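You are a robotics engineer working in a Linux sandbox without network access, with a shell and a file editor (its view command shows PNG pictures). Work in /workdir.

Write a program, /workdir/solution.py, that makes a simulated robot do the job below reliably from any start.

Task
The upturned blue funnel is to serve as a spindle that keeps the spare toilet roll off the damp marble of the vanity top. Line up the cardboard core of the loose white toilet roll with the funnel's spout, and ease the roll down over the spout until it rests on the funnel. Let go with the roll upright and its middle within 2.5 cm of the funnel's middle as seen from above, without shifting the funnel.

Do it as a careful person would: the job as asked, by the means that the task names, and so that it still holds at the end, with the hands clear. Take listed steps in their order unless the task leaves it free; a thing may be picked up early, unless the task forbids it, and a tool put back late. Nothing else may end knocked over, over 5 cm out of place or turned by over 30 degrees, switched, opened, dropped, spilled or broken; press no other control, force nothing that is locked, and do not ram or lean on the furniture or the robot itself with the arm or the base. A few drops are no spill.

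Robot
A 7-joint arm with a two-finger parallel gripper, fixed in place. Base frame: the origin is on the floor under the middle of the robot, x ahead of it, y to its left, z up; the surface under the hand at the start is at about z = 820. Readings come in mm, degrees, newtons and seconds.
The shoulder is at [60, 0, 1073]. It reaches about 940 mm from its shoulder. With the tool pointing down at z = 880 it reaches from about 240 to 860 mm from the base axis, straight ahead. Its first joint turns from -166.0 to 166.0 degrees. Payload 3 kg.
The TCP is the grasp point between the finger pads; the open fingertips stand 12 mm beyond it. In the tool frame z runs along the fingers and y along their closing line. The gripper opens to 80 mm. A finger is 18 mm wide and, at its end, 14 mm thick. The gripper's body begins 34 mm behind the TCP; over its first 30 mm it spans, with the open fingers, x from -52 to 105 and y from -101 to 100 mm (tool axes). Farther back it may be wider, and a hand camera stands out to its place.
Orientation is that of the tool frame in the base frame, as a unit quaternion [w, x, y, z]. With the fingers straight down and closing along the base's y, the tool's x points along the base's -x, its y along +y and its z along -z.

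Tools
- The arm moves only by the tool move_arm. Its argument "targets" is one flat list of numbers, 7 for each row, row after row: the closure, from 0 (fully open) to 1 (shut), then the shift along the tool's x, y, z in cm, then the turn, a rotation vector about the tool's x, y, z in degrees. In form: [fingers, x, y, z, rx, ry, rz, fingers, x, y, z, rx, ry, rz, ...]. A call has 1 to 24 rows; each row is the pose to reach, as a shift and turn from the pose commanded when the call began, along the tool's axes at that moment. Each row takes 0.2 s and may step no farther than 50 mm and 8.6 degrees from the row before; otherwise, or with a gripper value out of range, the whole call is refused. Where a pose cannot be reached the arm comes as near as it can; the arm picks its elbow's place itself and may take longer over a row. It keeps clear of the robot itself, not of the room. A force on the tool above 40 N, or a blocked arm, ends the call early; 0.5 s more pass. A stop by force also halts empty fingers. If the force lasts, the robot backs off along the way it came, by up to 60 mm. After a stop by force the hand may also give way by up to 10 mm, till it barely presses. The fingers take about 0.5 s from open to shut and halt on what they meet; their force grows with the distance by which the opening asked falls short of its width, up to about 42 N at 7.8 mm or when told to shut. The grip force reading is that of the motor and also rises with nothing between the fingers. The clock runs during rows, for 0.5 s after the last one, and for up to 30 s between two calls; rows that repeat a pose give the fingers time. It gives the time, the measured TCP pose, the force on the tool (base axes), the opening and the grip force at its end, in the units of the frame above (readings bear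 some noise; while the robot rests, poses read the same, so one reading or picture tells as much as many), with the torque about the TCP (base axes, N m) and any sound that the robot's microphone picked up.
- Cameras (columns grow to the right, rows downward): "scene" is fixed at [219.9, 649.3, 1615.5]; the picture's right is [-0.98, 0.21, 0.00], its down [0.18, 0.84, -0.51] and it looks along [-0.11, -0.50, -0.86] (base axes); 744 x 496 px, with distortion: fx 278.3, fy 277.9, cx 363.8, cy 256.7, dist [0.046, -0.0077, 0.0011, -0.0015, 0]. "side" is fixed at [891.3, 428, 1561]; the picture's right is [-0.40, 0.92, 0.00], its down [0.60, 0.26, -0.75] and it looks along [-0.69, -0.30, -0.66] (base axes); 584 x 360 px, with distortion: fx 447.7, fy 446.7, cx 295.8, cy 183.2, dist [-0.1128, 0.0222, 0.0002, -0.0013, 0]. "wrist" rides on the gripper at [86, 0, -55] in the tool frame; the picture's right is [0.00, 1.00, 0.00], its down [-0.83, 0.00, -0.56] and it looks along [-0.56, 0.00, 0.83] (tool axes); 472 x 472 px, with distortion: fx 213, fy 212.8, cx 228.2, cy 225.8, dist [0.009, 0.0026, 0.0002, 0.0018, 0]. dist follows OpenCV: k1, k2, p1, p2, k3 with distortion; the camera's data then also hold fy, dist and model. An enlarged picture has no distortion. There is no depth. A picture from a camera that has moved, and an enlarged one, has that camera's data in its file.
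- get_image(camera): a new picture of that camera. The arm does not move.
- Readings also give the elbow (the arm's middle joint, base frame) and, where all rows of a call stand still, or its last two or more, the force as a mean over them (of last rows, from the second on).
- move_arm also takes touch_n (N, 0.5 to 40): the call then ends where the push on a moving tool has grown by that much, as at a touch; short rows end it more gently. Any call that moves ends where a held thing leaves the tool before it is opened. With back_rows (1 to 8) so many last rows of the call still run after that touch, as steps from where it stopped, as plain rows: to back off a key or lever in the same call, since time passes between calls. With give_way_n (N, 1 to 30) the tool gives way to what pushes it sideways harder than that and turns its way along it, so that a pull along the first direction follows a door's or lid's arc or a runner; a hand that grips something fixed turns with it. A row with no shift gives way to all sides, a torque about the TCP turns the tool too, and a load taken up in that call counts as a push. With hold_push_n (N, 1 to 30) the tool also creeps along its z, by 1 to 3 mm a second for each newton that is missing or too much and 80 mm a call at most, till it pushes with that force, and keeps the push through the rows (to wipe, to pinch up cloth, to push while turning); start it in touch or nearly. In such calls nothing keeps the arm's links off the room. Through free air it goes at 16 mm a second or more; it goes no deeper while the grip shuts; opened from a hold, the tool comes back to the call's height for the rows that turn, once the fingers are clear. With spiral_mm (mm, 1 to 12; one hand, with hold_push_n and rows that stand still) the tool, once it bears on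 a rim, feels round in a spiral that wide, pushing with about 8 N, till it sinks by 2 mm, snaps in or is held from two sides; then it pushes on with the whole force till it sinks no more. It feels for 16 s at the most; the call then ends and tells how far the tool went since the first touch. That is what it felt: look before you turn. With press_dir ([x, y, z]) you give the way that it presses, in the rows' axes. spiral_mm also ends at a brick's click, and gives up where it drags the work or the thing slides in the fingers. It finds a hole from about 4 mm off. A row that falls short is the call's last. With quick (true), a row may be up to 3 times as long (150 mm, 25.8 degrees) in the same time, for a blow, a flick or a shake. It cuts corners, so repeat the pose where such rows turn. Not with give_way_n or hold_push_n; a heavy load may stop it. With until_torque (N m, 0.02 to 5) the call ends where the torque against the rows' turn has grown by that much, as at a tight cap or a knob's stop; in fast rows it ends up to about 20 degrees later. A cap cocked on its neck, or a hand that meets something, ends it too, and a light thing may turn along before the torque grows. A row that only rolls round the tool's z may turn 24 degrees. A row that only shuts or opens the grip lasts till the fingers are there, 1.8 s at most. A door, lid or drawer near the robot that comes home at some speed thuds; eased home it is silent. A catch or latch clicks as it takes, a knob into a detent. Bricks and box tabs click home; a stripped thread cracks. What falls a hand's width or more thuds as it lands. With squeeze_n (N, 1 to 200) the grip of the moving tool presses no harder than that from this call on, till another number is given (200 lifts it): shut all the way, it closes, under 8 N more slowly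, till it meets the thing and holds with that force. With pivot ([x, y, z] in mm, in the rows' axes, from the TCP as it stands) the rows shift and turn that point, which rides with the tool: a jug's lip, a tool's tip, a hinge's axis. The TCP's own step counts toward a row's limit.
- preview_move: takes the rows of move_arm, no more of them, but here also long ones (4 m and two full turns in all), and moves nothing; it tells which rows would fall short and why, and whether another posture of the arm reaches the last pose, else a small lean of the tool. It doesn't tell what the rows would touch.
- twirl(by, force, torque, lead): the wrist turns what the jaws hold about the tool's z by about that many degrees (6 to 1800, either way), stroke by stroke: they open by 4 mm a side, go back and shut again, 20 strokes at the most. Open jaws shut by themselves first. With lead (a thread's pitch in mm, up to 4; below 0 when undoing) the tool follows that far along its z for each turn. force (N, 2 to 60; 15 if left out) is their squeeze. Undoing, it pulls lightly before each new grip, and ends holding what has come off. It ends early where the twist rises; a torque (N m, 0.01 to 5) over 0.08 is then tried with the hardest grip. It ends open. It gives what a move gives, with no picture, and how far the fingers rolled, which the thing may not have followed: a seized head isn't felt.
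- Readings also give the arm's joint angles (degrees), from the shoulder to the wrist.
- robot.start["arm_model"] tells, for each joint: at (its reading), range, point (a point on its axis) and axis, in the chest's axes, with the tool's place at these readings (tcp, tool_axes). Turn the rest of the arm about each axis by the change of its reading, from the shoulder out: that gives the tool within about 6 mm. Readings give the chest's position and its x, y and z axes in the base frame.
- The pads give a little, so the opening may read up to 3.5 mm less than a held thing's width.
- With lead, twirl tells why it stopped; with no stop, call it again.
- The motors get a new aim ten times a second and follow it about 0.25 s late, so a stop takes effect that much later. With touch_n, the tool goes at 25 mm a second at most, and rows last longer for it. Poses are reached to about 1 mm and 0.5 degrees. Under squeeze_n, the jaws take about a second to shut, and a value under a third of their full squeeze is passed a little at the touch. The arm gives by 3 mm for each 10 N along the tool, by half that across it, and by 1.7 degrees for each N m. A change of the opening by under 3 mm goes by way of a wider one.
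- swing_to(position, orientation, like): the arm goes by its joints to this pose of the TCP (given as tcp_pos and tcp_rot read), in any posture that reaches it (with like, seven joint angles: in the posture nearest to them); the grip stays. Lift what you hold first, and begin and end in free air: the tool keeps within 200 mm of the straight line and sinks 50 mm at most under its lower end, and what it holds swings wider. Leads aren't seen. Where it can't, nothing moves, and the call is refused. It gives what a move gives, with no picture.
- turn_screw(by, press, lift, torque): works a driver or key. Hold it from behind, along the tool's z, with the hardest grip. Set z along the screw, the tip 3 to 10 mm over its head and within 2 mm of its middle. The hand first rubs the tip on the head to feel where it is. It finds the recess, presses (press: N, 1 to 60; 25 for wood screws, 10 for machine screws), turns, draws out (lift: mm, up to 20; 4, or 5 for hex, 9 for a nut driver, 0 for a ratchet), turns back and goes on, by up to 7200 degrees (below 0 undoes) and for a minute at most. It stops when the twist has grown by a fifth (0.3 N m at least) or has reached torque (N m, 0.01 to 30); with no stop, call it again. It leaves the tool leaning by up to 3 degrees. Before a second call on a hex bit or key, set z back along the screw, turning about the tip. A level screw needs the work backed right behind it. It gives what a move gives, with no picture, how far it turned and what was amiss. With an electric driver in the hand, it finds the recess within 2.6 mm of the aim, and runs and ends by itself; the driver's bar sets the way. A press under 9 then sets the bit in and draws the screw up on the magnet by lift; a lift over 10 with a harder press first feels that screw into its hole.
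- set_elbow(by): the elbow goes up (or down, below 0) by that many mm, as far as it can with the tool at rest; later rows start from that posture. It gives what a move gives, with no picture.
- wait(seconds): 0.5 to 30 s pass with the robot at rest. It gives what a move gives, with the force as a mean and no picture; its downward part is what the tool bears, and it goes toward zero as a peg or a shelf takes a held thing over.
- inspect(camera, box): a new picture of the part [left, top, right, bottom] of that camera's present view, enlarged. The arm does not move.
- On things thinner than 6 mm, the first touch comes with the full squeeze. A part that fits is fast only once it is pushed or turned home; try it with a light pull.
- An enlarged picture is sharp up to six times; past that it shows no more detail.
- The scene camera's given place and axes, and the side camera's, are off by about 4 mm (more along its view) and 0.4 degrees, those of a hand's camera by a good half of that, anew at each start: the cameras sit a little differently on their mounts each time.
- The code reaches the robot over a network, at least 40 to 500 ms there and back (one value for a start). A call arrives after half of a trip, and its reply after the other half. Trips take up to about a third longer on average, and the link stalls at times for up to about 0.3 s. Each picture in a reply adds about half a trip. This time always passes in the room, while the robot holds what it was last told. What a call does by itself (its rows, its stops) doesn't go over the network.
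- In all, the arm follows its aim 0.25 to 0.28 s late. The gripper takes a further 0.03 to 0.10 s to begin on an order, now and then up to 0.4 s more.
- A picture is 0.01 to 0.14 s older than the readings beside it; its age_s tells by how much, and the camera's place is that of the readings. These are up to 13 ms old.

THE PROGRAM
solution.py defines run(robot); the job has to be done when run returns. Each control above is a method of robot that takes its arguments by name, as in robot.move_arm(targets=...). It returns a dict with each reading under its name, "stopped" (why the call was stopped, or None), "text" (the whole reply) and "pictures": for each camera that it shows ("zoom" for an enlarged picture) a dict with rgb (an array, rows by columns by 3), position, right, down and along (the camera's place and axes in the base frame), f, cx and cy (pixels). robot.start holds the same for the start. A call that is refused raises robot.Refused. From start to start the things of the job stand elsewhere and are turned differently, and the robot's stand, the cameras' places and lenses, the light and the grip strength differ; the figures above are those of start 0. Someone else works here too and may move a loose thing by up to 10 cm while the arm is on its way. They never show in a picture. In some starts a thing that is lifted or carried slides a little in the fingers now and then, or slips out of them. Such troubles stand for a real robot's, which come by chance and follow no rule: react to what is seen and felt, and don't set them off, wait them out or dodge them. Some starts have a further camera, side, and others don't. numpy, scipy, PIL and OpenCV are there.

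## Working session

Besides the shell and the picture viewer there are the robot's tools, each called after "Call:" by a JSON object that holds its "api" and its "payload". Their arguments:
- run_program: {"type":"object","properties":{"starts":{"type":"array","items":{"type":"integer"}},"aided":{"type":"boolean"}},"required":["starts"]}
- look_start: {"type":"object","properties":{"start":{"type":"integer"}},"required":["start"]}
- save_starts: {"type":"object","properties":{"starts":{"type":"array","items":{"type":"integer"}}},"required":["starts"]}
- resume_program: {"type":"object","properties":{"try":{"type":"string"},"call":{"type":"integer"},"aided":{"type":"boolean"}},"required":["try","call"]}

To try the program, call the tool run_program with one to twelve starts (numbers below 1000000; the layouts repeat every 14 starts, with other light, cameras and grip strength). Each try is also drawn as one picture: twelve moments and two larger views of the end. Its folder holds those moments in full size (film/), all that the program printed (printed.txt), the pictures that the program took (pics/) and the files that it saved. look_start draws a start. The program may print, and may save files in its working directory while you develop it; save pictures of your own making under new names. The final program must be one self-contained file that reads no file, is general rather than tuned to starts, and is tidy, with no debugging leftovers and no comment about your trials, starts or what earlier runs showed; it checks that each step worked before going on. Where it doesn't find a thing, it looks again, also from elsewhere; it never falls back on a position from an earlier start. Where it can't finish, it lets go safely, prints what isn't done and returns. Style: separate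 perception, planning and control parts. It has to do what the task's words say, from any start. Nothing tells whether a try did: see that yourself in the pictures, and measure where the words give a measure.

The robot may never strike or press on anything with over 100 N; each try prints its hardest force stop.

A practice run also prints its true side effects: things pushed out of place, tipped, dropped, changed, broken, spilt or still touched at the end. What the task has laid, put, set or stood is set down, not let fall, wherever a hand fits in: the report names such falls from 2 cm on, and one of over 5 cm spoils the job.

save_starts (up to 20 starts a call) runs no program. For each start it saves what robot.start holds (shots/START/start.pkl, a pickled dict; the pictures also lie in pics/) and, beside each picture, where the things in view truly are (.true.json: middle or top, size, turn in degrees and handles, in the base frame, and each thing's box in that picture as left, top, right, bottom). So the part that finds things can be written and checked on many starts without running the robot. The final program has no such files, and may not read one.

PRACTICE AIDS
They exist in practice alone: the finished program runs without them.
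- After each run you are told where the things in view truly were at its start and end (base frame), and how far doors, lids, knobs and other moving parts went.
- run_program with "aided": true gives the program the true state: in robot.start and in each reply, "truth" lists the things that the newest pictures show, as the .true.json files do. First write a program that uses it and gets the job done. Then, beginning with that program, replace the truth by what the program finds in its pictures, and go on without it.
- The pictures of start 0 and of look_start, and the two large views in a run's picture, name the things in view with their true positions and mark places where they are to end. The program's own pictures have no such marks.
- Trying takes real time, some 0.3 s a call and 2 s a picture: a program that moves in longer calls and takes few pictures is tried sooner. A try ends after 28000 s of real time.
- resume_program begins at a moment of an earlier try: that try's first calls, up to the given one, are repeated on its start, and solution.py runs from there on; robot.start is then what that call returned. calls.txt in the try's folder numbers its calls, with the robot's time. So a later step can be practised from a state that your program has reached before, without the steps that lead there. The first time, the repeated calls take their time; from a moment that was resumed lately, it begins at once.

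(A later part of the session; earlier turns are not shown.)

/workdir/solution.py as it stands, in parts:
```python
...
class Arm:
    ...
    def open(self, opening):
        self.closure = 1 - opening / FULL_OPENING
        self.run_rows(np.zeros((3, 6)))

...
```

View /workdir/dev/m.png

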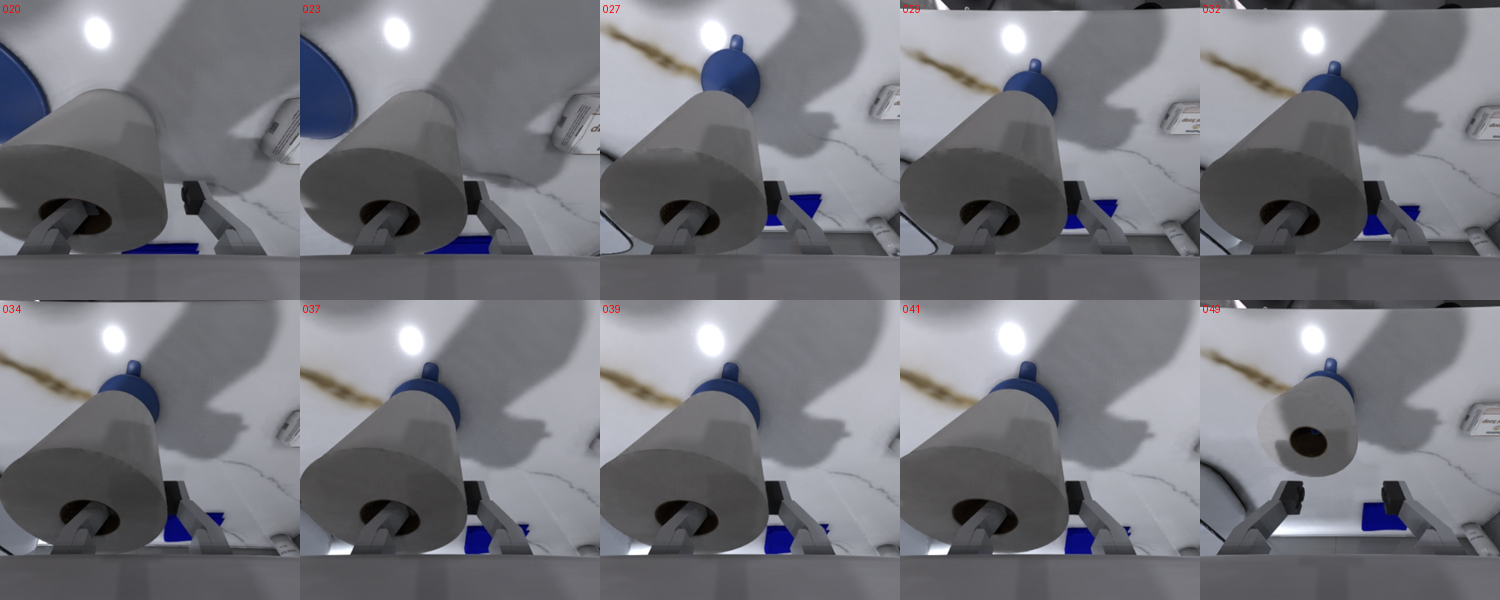

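View /workdir/runs/020_start145/film.png

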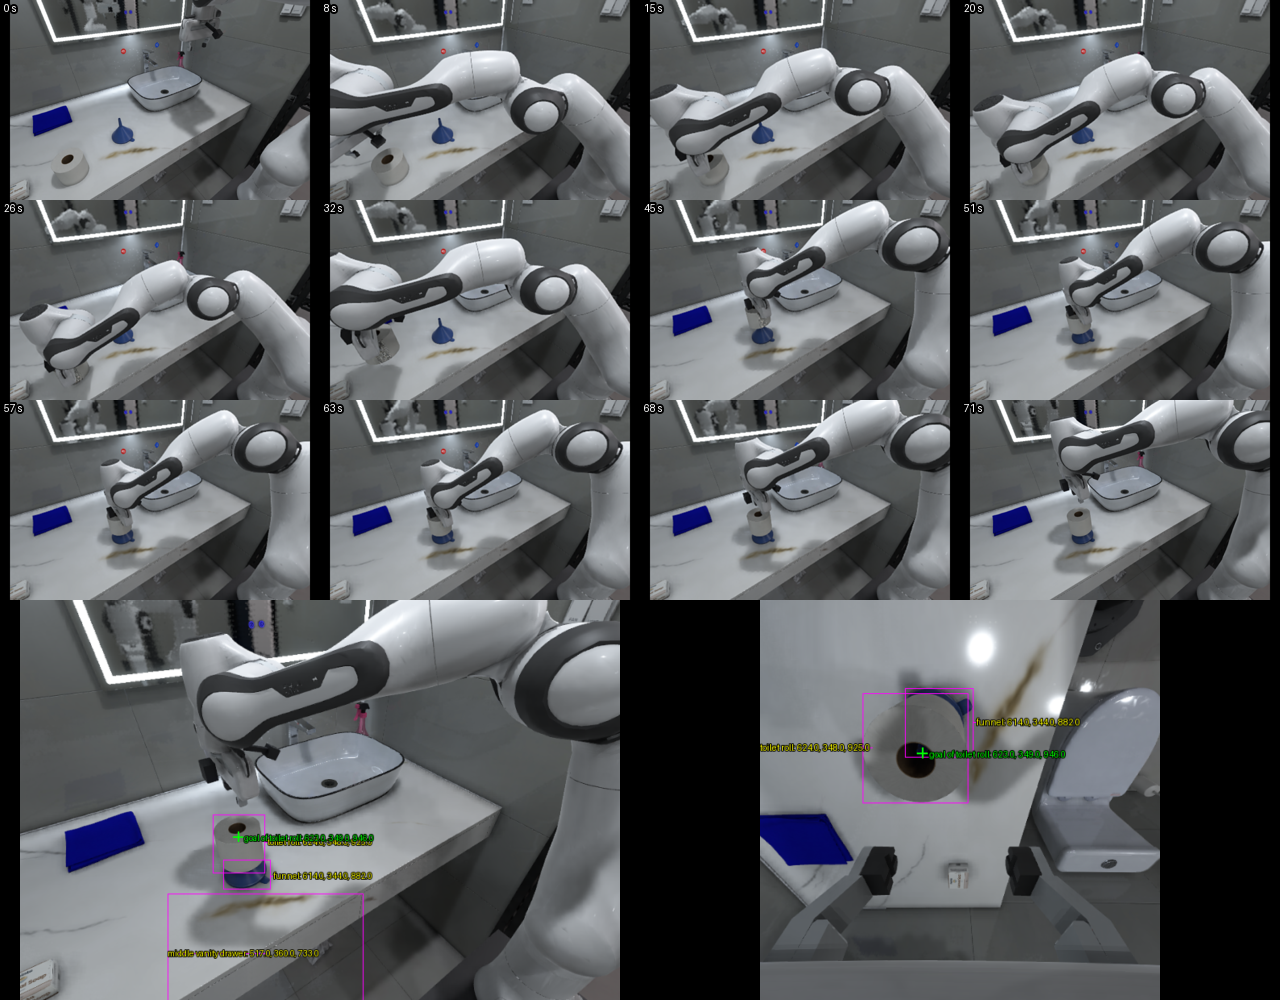

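Call:
{"api": "run_program", "payload": {"starts": [48211,73524,120977,265130,301843,418266,555019,602388,731405,846972,910553,987654]}}

```text
start 48211: the program ran to its end; ended at 70 s after 38 calls; force stops 0; side effects: none; picture: runs/021_start48211/film.png
truly, at the start (base frame, mm): toilet roll middle [504.0, 339.0, 869.0], turned 143.0 degrees; funnel middle [470.0, -22.0, 882.0], turned -136.0 degrees; soap box middle [520.0, 483.0, 837.0], turned -90.0 degrees; middle vanity drawer middle [467.0, 310.0, 733.0], slid to 0.0 (shut 0.0, open 300.0)
truly, at the end (base frame, mm): toilet roll middle [477.0, -16.0, 926.0], turned 142.0 degrees; funnel middle [470.0, -22.0, 882.0], turned -136.0 degrees; right vanity drawer middle [466.0, -229.0, 732.0], slid to 0.0 (shut 0.0, open 300.0)
truly, parts that move: middle vanity drawer slides from 0 (shut) to 300 (open) mm: 0 at the start, 0 to 0 on the way, 0 at the end; right vanity drawer slides from 0 (shut) to 300 (open) mm: 0 at the start, 0 to 0 on the way, 0 at the end
The roll rests on the funnel, 1 mm from its axis and 1 degrees from upright; the funnel has moved by 1 mm.

start 73524: the program ran to its end; ended at 75 s after 38 calls; force stops 0; side effects: none; picture: runs/021_start73524/film.png
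truly, at the start (base frame, mm): toilet roll middle [443.0, 413.0, 869.0], turned -128.0 degrees; funnel middle [506.0, 154.0, 882.0], turned 121.0 degrees
truly, at the end (base frame, mm): toilet roll middle [511.0, 145.0, 926.0], turned -125.0 degrees; funnel middle [506.0, 153.0, 882.0], turned 121.0 degrees; middle vanity drawer middle [467.0, 360.0, 733.0], slid to 0.0 (shut 0.0, open 300.0)
truly, parts that move: middle vanity drawer slides from 0 (shut) to 300 (open) mm: 0 at the start, 0 to 0 on the way, 0 at the end; left vanity drawer slides from 0 (shut) to 220 (open) mm: 0 at the start, 0 to 0 on the way, 0 at the end; right vanity drawer slides from 0 (shut) to 300 (open) mm: 0 at the start, 0 to 0 on the way, 0 at the end
The roll rests on the funnel, 1 mm from its axis and 0 degrees from upright; the funnel has moved by 1 mm.

start 120977: the program ran to its end; ended at 69 s after 38 calls; force stops 0; side effects: none; picture: runs/021_start120977/film.png
truly, at the start (base frame, mm): toilet roll middle [467.0, 569.0, 869.0], turned -2.0 degrees; funnel middle [478.0, 406.0, 882.0], turned 168.0 degrees; middle vanity drawer middle [467.0, 310.0, 733.0], slid to 0.0 (shut 0.0, open 300.0)
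truly, at the end (base frame, mm): toilet roll middle [487.0, 404.0, 926.0], turned -1.0 degrees; funnel middle [478.0, 406.0, 882.0], turned 168.0 degrees; middle vanity drawer middle [467.0, 310.0, 733.0], slid to 0.0 (shut 0.0, open 300.0); soap box middle [520.0, 746.0, 837.0], turned -90.0 degrees
truly, parts that move: middle vanity drawer slides from 0 (shut) to 300 (open) mm: 0 at the start, 0 to 0 on the way, 0 at the end; left vanity drawer slides from 0 (shut) to 220 (open) mm: 0 at the start, 0 to 0 on the way, 0 at the end
The roll rests on the funnel, 1 mm from its axis and 1 degrees from upright; the funnel has moved by 1 mm.

start 265130: the program ran to its end; ended at 76 s after 39 calls; force stops 0; side effects: none; picture: runs/021_start265130/film.png
truly, at the start (base frame, mm): toilet roll middle [430.0, 482.0, 869.0], turned 177.0 degrees; funnel middle [507.0, 671.0, 882.0], turned -22.0 degrees
truly, at the end (base frame, mm): toilet roll middle [499.0, 675.0, 926.0], turned -42.0 degrees; funnel middle [507.0, 671.0, 882.0], turned -22.0 degrees; soap box middle [520.0, 857.0, 837.0], turned -90.0 degrees; left vanity drawer middle [468.0, 810.0, 733.0], slid to 0.0 (shut 0.0, open 220.0); face towel middle [691.0, 908.0, 1331.0]; hand towel middle [609.0, 990.0, 1283.0]
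truly, parts that move: middle vanity drawer slides from 0 (shut) to 300 (open) mm: 0 at the start, 0 to 0 on the way, 0 at the end; left vanity drawer slides from 0 (shut) to 220 (open) mm: 0 at the start, 0 to 0 on the way, 0 at the end
The roll rests on the funnel, 2 mm from its axis and 2 degrees from upright; the funnel has moved by 0 mm.

start 301843: the program ran to its end; ended at 60 s after 38 calls; force stops 0; side effects: none; picture: runs/021_start301843/film.png
truly, at the start (base frame, mm): toilet roll middle [467.0, 569.0, 869.0], turned -2.0 degrees; funnel middle [478.0, 406.0, 882.0], turned 168.0 degrees
truly, at the end (base frame, mm): toilet roll middle [486.0, 403.0, 926.0], turned -3.0 degrees; funnel middle [478.0, 405.0, 882.0], turned 168.0 degrees; soap box middle [520.0, 746.0, 837.0], turned -90.0 degrees
truly, parts that move: left vanity drawer slides from 0 (shut) to 220 (open) mm: 0 at the start, 0 to 0 on the way, 0 at the end; middle vanity drawer slides from 0 (shut) to 300 (open) mm: 0 at the start, 0 to 0 on the way, 0 at the end
The roll rests on the funnel, 1 mm from its axis and 1 degrees from upright; the funnel has moved by 1 mm.

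start 418266: the program ran to its end; ended at 76 s after 47 calls; force stops 0; side effects: none; picture: runs/021_start418266/film.png
truly, at the start (base frame, mm): toilet roll middle [476.0, 580.0, 869.0], turned 5.0 degrees; funnel middle [552.0, 82.0, 882.0], turned -161.0 degrees
truly, at the end (base frame, mm): toilet roll middle [561.0, 86.0, 926.0], turned 3.0 degrees; funnel middle [551.0, 83.0, 882.0], turned -161.0 degrees; middle vanity drawer middle [467.0, 310.0, 733.0], slid to 0.0 (shut 0.0, open 300.0)
truly, parts that move: left vanity drawer slides from 0 (shut) to 220 (open) mm: 0 at the start, 0 to 0 on the way, 0 at the end; middle vanity drawer slides from 0 (shut) to 300 (open) mm: 0 at the start, 0 to 0 on the way, 0 at the end; right vanity drawer slides from 0 (shut) to 300 (open) mm: 0 at the start, 0 to 0 on the way, 0 at the end
The roll rests on the funnel, 2 mm from its axis and 1 degrees from upright; the funnel has moved by 1 mm.

start 555019: the program ran to its end; ended at 74 s after 40 calls; force stops 0; side effects: none; picture: runs/021_start555019/film.png
truly, at the start (base frame, mm): toilet roll middle [467.0, 569.0, 869.0], turned -2.0 degrees; funnel middle [478.0, 406.0, 882.0], turned 168.0 degrees
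truly, at the end (base frame, mm): toilet roll middle [489.0, 403.0, 926.0], turned -4.0 degrees; funnel middle [478.0, 406.0, 882.0], turned 168.0 degrees; soap box middle [520.0, 746.0, 837.0], turned -90.0 degrees
truly, parts that move: left vanity drawer slides from 0 (shut) to 220 (open) mm: 0 at the start, 0 to 0 on the way, 0 at the end; middle vanity drawer slides from 0 (shut) to 300 (open) mm: 0 at the start, 0 to 0 on the way, 0 at the end
The roll rests on the funnel, 1 mm from its axis and 0 degrees from upright; the funnel has moved by 1 mm.

start 602388: the program ran to its end; ended at 62 s after 40 calls; force stops 0; side effects: none; picture: runs/021_start602388/film.png
truly, at the start (base frame, mm): toilet roll middle [443.0, 413.0, 869.0], turned -128.0 degrees; funnel middle [506.0, 155.0, 882.0], turned 121.0 degrees
truly, at the end (base frame, mm): toilet roll middle [511.0, 144.0, 925.0], turned -121.0 degrees; funnel middle [506.0, 154.0, 882.0], turned 121.0 degrees; middle vanity drawer middle [467.0, 360.0, 733.0], slid to 0.0 (shut 0.0, open 300.0)
truly, parts that move: middle vanity drawer slides from 0 (shut) to 300 (open) mm: 0 at the start, 0 to 0 on the way, 0 at the end; right vanity drawer slides from 0 (shut) to 300 (open) mm: 0 at the start, 0 to 0 on the way, 0 at the end
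The roll rests on the funnel, 1 mm from its axis and 1 degrees from upright; the funnel has moved by 1 mm.

start 731405: the program ran to its end; ended at 65 s after 38 calls; force stops 0; side effects: none; picture: runs/021_start731405/film.png
truly, at the start (base frame, mm): toilet roll middle [467.0, 569.0, 869.0], turned -2.0 degrees; funnel middle [478.0, 406.0, 882.0], turned 168.0 degrees
truly, at the end (base frame, mm): toilet roll middle [487.0, 403.0, 926.0], turned -3.0 degrees; funnel middle [478.0, 405.0, 882.0], turned 168.0 degrees; middle vanity drawer middle [467.0, 310.0, 733.0], slid to 0.0 (shut 0.0, open 300.0); soap box middle [520.0, 746.0, 837.0], turned -90.0 degrees
truly, parts that move: left vanity drawer slides from 0 (shut) to 220 (open) mm: 0 at the start, 0 to 0 on the way, 0 at the end; middle vanity drawer slides from 0 (shut) to 300 (open) mm: 0 at the start, 0 to 0 on the way, 0 at the end
The roll rests on the funnel, 1 mm from its axis and 0 degrees from upright; the funnel has moved by 2 mm.

start 846972: the program ran to its end; ended at 61 s after 38 calls; force stops 0; side effects: none; picture: runs/021_start846972/film.png
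truly, at the start (base frame, mm): toilet roll middle [365.0, 348.0, 869.0], turned -118.0 degrees; funnel middle [516.0, 163.0, 882.0], turned 111.0 degrees
truly, at the end (base frame, mm): toilet roll middle [520.0, 154.0, 926.0], turned -119.0 degrees; funnel middle [516.0, 163.0, 882.0], turned 112.0 degrees; middle vanity drawer middle [417.0, 360.0, 733.0], slid to 0.0 (shut 0.0, open 300.0)
truly, parts that move: middle vanity drawer slides from 0 (shut) to 300 (open) mm: 0 at the start, 0 to 0 on the way, 0 at the end; right vanity drawer slides from 0 (shut) to 300 (open) mm: 0 at the start, 0 to 0 on the way, 0 at the end
The roll rests on the funnel, 1 mm from its axis and 0 degrees from upright; the funnel has moved by 0 mm.

start 910553: the program ran to its end; ended at 103 s after 55 calls; force stops 0; side effects: none; picture: runs/021_start910553/film.png
truly, at the start (base frame, mm): toilet roll middle [592.0, 307.0, 869.0], turned 38.0 degrees; funnel middle [521.0, 119.0, 882.0], turned 146.0 degrees
truly, at the end (base frame, mm): toilet roll middle [529.0, 112.0, 926.0], turned 45.0 degrees; funnel middle [520.0, 119.0, 882.0], turned 146.0 degrees; middle vanity drawer middle [467.0, 260.0, 733.0], slid to 0.0 (shut 0.0, open 300.0)
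truly, parts that move: middle vanity drawer slides from 0 (shut) to 300 (open) mm: 0 at the start, 0 to 0 on the way, 0 at the end
Setback: the roll has slipped out of the fingers.
The roll rests on the funnel, 2 mm from its axis and 1 degrees from upright; the funnel has moved by 1 mm.

start 987654: the program ran to its end; ended at 67 s after 38 calls; force stops 0; side effects: none; picture: runs/021_start987654/film.png
truly, at the start (base frame, mm): toilet roll middle [443.0, 413.0, 869.0], turned -128.0 degrees; funnel middle [506.0, 155.0, 882.0], turned 121.0 degrees
truly, at the end (base frame, mm): toilet roll middle [512.0, 145.0, 926.0], turned -125.0 degrees; funnel middle [506.0, 155.0, 882.0], turned 121.0 degrees; middle vanity drawer middle [467.0, 360.0, 733.0], slid to 0.0 (shut 0.0, open 300.0)
truly, parts that move: middle vanity drawer slides from 0 (shut) to 300 (open) mm: 0 at the start, 0 to 0 on the way, 0 at the end; left vanity drawer slides from 0 (shut) to 220 (open) mm: 0 at the start, 0 to 0 on the way, 0 at the end; right vanity drawer slides from 0 (shut) to 300 (open) mm: 0 at the start, 0 to 0 on the way, 0 at the end
The roll rests on the funnel, 2 mm from its axis and 1 degrees from upright; the funnel has moved by 0 mm.
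```

Call:
{"api": "run_program", "payload": {"starts": [500000,500001,500002,500003,500004,500005,500006,500007,500008,500009,500010,500011]}}

```text
start 500000: the program ran to its end; ended at 60 s after 37 calls; force stops 0; side effects: none; picture: runs/022_start500000/film.png
truly, at the start (base frame, mm): toilet roll middle [538.0, 437.0, 869.0], turned -175.0 degrees; funnel middle [620.0, 179.0, 882.0], turned -179.0 degrees
truly, at the end (base frame, mm): toilet roll middle [629.0, 178.0, 925.0], turned -179.0 degrees; funnel middle [620.0, 178.0, 882.0], turned -179.0 degrees
truly, parts that move: middle vanity drawer slides from 0 (shut) to 300 (open) mm: 0 at the start, 0 to 0 on the way, 0 at the end; left vanity drawer slides from 0 (shut) to 220 (open) mm: 0 at the start, 0 to 0 on the way, 0 at the end
The roll rests on the funnel, 1 mm from its axis and 0 degrees from upright; the funnel has moved by 1 mm.

start 500001: the program ran to its end; ended at 77 s after 41 calls; force stops 0; side effects: none; picture: runs/022_start500001/film.png
truly, at the start (base frame, mm): toilet roll middle [544.0, 599.0, 869.0], turned -88.0 degrees; funnel middle [615.0, 344.0, 882.0], turned -153.0 degrees
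truly, at the end (base frame, mm): toilet roll middle [625.0, 348.0, 925.0], turned -90.0 degrees; funnel middle [615.0, 344.0, 882.0], turned -152.0 degrees; middle vanity drawer middle [517.0, 360.0, 733.0], slid to 0.0 (shut 0.0, open 300.0)
truly, parts that move: middle vanity drawer slides from 0 (shut) to 300 (open) mm: 0 at the start, 0 to 0 on the way, 0 at the end; left vanity drawer slides from 0 (shut) to 220 (open) mm: 0 at the start, 0 to 0 on the way, 0 at the end
The roll rests on the funnel, 2 mm from its axis and 1 degrees from upright; the funnel has moved by 0 mm.

start 500002: the program ran to its end; ended at 62 s after 38 calls; force stops 0; side effects: none; picture: runs/022_start500002/film.png
truly, at the start (base frame, mm): toilet roll middle [385.0, 487.0, 869.0], turned 110.0 degrees; funnel middle [495.0, 217.0, 882.0], turned 89.0 degrees
truly, at the end (base frame, mm): toilet roll middle [495.0, 204.0, 926.0], turned 108.0 degrees; funnel middle [495.0, 215.0, 882.0], turned 89.0 degrees; middle vanity drawer middle [417.0, 260.0, 733.0], slid to 0.0 (shut 0.0, open 300.0)
truly, parts that move: left vanity drawer slides from 0 (shut) to 220 (open) mm: 0 at the start, 0 to 0 on the way, 0 at the end; middle vanity drawer slides from 0 (shut) to 300 (open) mm: 0 at the start, 0 to 0 on the way, 0 at the end
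The roll rests on the funnel, 2 mm from its axis and 1 degrees from upright; the funnel has moved by 2 mm.

start 500003: the program ran to its end; ended at 60 s after 37 calls; force stops 0; side effects: none; picture: runs/022_start500003/film.png
truly, at the start (base frame, mm): toilet roll middle [592.0, 307.0, 869.0], turned 38.0 degrees; funnel middle [521.0, 120.0, 882.0], turned 146.0 degrees
truly, at the end (base frame, mm): toilet roll middle [528.0, 114.0, 926.0], turned 39.0 degrees; funnel middle [520.0, 120.0, 882.0], turned 146.0 degrees; middle vanity drawer middle [467.0, 260.0, 733.0], slid to 0.0 (shut 0.0, open 300.0)
truly, parts that move: middle vanity drawer slides from 0 (shut) to 300 (open) mm: 0 at the start, 0 to 0 on the way, 0 at the end
The roll rests on the funnel, 1 mm from its axis and 1 degrees from upright; the funnel has moved by 1 mm.

start 500004: the program ran to its end; ended at 96 s after 63 calls; force stops 0; side effects: none; picture: runs/022_start500004/film.png
truly, at the start (base frame, mm): toilet roll middle [579.0, 511.0, 869.0], turned 84.0 degrees; funnel middle [600.0, 128.0, 882.0], turned 98.0 degrees
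truly, at the end (base frame, mm): toilet roll middle [602.0, 117.0, 925.0], turned 95.0 degrees; funnel middle [600.0, 128.0, 882.0], turned 98.0 degrees
truly, parts that move: middle vanity drawer slides from 0 (shut) to 300 (open) mm: 0 at the start, 0 to 0 on the way, 0 at the end; left vanity drawer slides from 0 (shut) to 220 (open) mm: 0 at the start, 0 to 0 on the way, 0 at the end
Setback: the roll has slipped out of the fingers.
Setback: the roll has slipped out of the fingers.
The roll rests on the funnel, 2 mm from its axis and 1 degrees from upright; the funnel has moved by 1 mm.

start 500005: the program ran to its end; ended at 70 s after 38 calls; force stops 0; side effects: none; picture: runs/022_start500005/film.png
truly, at the start (base frame, mm): toilet roll middle [504.0, 339.0, 869.0], turned 143.0 degrees; funnel middle [470.0, -22.0, 882.0], turned -136.0 degrees
truly, at the end (base frame, mm): toilet roll middle [476.0, -17.0, 926.0], turned 143.0 degrees; funnel middle [469.0, -24.0, 882.0], turned -136.0 degrees; right vanity drawer middle [466.0, -229.0, 732.0], slid to 0.0 (shut 0.0, open 300.0)
truly, parts that move: middle vanity drawer slides from 0 (shut) to 300 (open) mm: 0 at the start, 0 to 0 on the way, 0 at the end; left vanity drawer slides from 0 (shut) to 220 (open) mm: 0 at the start, 0 to 0 on the way, 0 at the end; right vanity drawer slides from 0 (shut) to 300 (open) mm: 0 at the start, 0 to 0 on the way, 0 at the end
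The roll rests on the funnel, 0 mm from its axis and 0 degrees from upright; the funnel has moved by 3 mm.

start 500006: the program ran to its end; ended at 70 s after 38 calls; force stops 0; side effects: none; picture: runs/022_start500006/film.png
truly, at the start (base frame, mm): toilet roll middle [443.0, 413.0, 869.0], turned -128.0 degrees; funnel middle [506.0, 154.0, 882.0], turned 121.0 degrees
truly, at the end (base frame, mm): toilet roll middle [511.0, 146.0, 926.0], turned -130.0 degrees; funnel middle [506.0, 155.0, 882.0], turned 121.0 degrees
truly, parts that move: middle vanity drawer slides from 0 (shut) to 300 (open) mm: 0 at the start, 0 to 0 on the way, 0 at the end
The roll rests on the funnel, 1 mm from its axis and 0 degrees from upright; the funnel has moved by 1 mm.

start 500007: the program ran to its end; ended at 68 s after 39 calls; force stops 0; side effects: none; picture: runs/022_start500007/film.png
truly, at the start (base frame, mm): toilet roll middle [514.0, 570.0, 869.0], turned 168.0 degrees; funnel middle [605.0, 100.0, 882.0], turned 103.0 degrees
truly, at the end (base frame, mm): toilet roll middle [607.0, 89.0, 925.0], turned 163.0 degrees; funnel middle [605.0, 100.0, 882.0], turned 103.0 degrees; middle vanity drawer middle [517.0, 260.0, 733.0], slid to 0.0 (shut 0.0, open 300.0)
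truly, parts that move: left vanity drawer slides from 0 (shut) to 220 (open) mm: 0 at the start, 0 to 0 on the way, 0 at the end; middle vanity drawer slides from 0 (shut) to 300 (open) mm: 0 at the start, 0 to 0 on the way, 0 at the end
The roll rests on the funnel, 2 mm from its axis and 1 degrees from upright; the funnel has moved by 0 mm.

start 500008: the program ran to its end; ended at 67 s after 39 calls; force stops 0; side effects: none; picture: runs/022_start500008/film.png
truly, at the start (base frame, mm): toilet roll middle [430.0, 482.0, 869.0], turned 177.0 degrees; funnel middle [507.0, 671.0, 882.0], turned -22.0 degrees
truly, at the end (base frame, mm): toilet roll middle [499.0, 675.0, 926.0], turned -43.0 degrees; funnel middle [508.0, 671.0, 882.0], turned -22.0 degrees; soap box middle [520.0, 857.0, 837.0], turned -90.0 degrees; face towel middle [691.0, 908.0, 1331.0]; hand towel middle [609.0, 990.0, 1283.0]
truly, parts that move: middle vanity drawer slides from 0 (shut) to 300 (open) mm: 0 at the start, 0 to 0 on the way, 0 at the end; left vanity drawer slides from 0 (shut) to 220 (open) mm: 0 at the start, 0 to 0 on the way, 0 at the end
The roll rests on the funnel, 0 mm from its axis and 1 degrees from upright; the funnel has moved by 0 mm.

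start 500009: the program ran to its end; ended at 65 s after 38 calls; force stops 0; side effects: none; picture: runs/022_start500009/film.png
truly, at the start (base frame, mm): toilet roll middle [414.0, 650.0, 869.0], turned -150.0 degrees; funnel middle [464.0, 394.0, 882.0], turned -156.0 degrees
truly, at the end (base frame, mm): toilet roll middle [472.0, 394.0, 925.0], turned -153.0 degrees; funnel middle [463.0, 391.0, 882.0], turned -156.0 degrees
truly, parts that move: left vanity drawer slides from 0 (shut) to 220 (open) mm: 0 at the start, 0 to 0 on the way, 0 at the end; middle vanity drawer slides from 0 (shut) to 300 (open) mm: 0 at the start, 0 to 0 on the way, 0 at the end
The roll rests on the funnel, 1 mm from its axis and 1 degrees from upright; the funnel has moved by 4 mm.

start 500010: the program ran to its end; ended at 59 s after 38 calls; force stops 0; side effects: none; picture: runs/022_start500010/film.png
truly, at the start (base frame, mm): toilet roll middle [365.0, 348.0, 869.0], turned -118.0 degrees; funnel middle [516.0, 163.0, 882.0], turned 111.0 degrees
truly, at the end (base frame, mm): toilet roll middle [520.0, 153.0, 926.0], turned -119.0 degrees; funnel middle [517.0, 163.0, 882.0], turned 112.0 degrees
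truly, parts that move: middle vanity drawer slides from 0 (shut) to 300 (open) mm: 0 at the start, 0 to 0 on the way, 0 at the end
The roll rests on the funnel, 1 mm from its axis and 0 degrees from upright; the funnel has moved by 1 mm.

start 500011: the program ran to its end; ended at 65 s after 38 calls; force stops 0; side effects: none; picture: runs/022_start500011/film.png
truly, at the start (base frame, mm): toilet roll middle [521.0, 511.0, 869.0], turned 162.0 degrees; funnel middle [484.0, 111.0, 882.0], turned -53.0 degrees
truly, at the end (base frame, mm): toilet roll middle [479.0, 118.0, 925.0], turned 161.0 degrees; funnel middle [484.0, 111.0, 882.0], turned -52.0 degrees; middle vanity drawer middle [467.0, 310.0, 733.0], slid to 0.0 (shut 0.0, open 300.0)
truly, parts that move: middle vanity drawer slides from 0 (shut) to 300 (open) mm: 0 at the start, 0 to 0 on the way, 0 at the end; left vanity drawer slides from 0 (shut) to 220 (open) mm: 0 at the start, 0 to 0 on the way, 0 at the end; right vanity drawer slides from 0 (shut) to 300 (open) mm: 0 at the start, 0 to 0 on the way, 0 at the end
The roll rests on the funnel, 2 mm from its axis and 1 degrees from upright; the funnel has moved by 0 mm.
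```

```bash
cd /workdir && md5sum solution.py runs/022_start500011/solution.py runs/017_start110/solution.py; grep -l "slipped" runs/0{17,18,19,20,21,22}_*/printed.txt | wc -l; cat runs/0{17,18,19,20,21,22}_*/printed.txt | grep -E "Setback|Not done" | sort | uniq -c; cat runs/0{17,18,19,20,21,22}_*/printed.txt | grep -o "[0-9]* degrees from upright" | sort | uniq -c; tail -14 solution.py; python3 - <<'EOF'
from PIL import Image
import glob
fs=[f'runs/022_start{n}/film.png' for n in range(500000,500012)]
im=Image.new('RGB',(400*4,267*3))
for i,f in enumerate(fs):
    im.paste(Image.open(f).convert('RGB').crop((20,600,620,1000)).resize((400,267)),(i%4*400,i//4*267))
im.save('dev/m.png')
EOF
```

```text
c9a6b45b5442271a2da7a455a91311b8  solution.py
c9a6b45b5442271a2da7a455a91311b8  runs/022_start500011/solution.py
c9a6b45b5442271a2da7a455a91311b8  runs/017_start110/solution.py
7
     10 Setback: the roll has slipped out of the fingers.
      2 Setback: the roll is no longer under the fingers.
     18 0 degrees from upright
     46 1 degrees from upright
      7 2 degrees from upright
      1 3 degrees from upright


def run(robot):
    job = Job(robot)
    try:
        job.do()
    except (Unfinished, Setback, robot.Refused) as trouble:
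        with suppress(robot.Refused):
            job.free_hand()
        print(f"Not done, the roll is not seated on the funnel: {trouble}.")
        return
    print(f"The roll rests on the funnel, {distance(job.roll.middle, job.funnel):.0f} mm from its axis and "
          f"{job.roll.tilt:.0f} degrees from upright; the funnel has moved by "
          f"{distance(job.funnel, job.funnel_before):.0f} mm.")
```

View /workdir/dev/m.png

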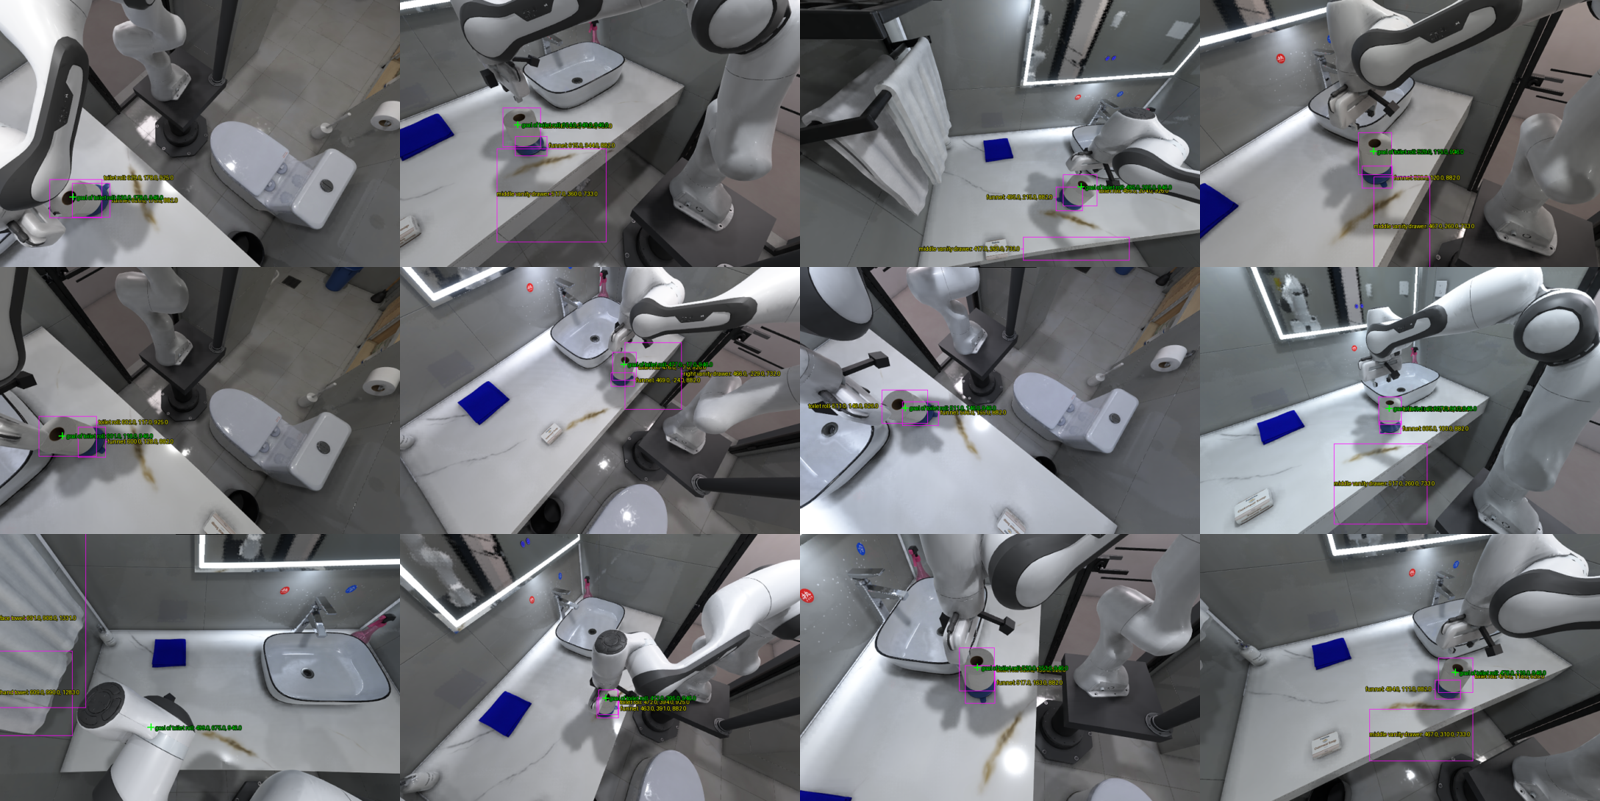

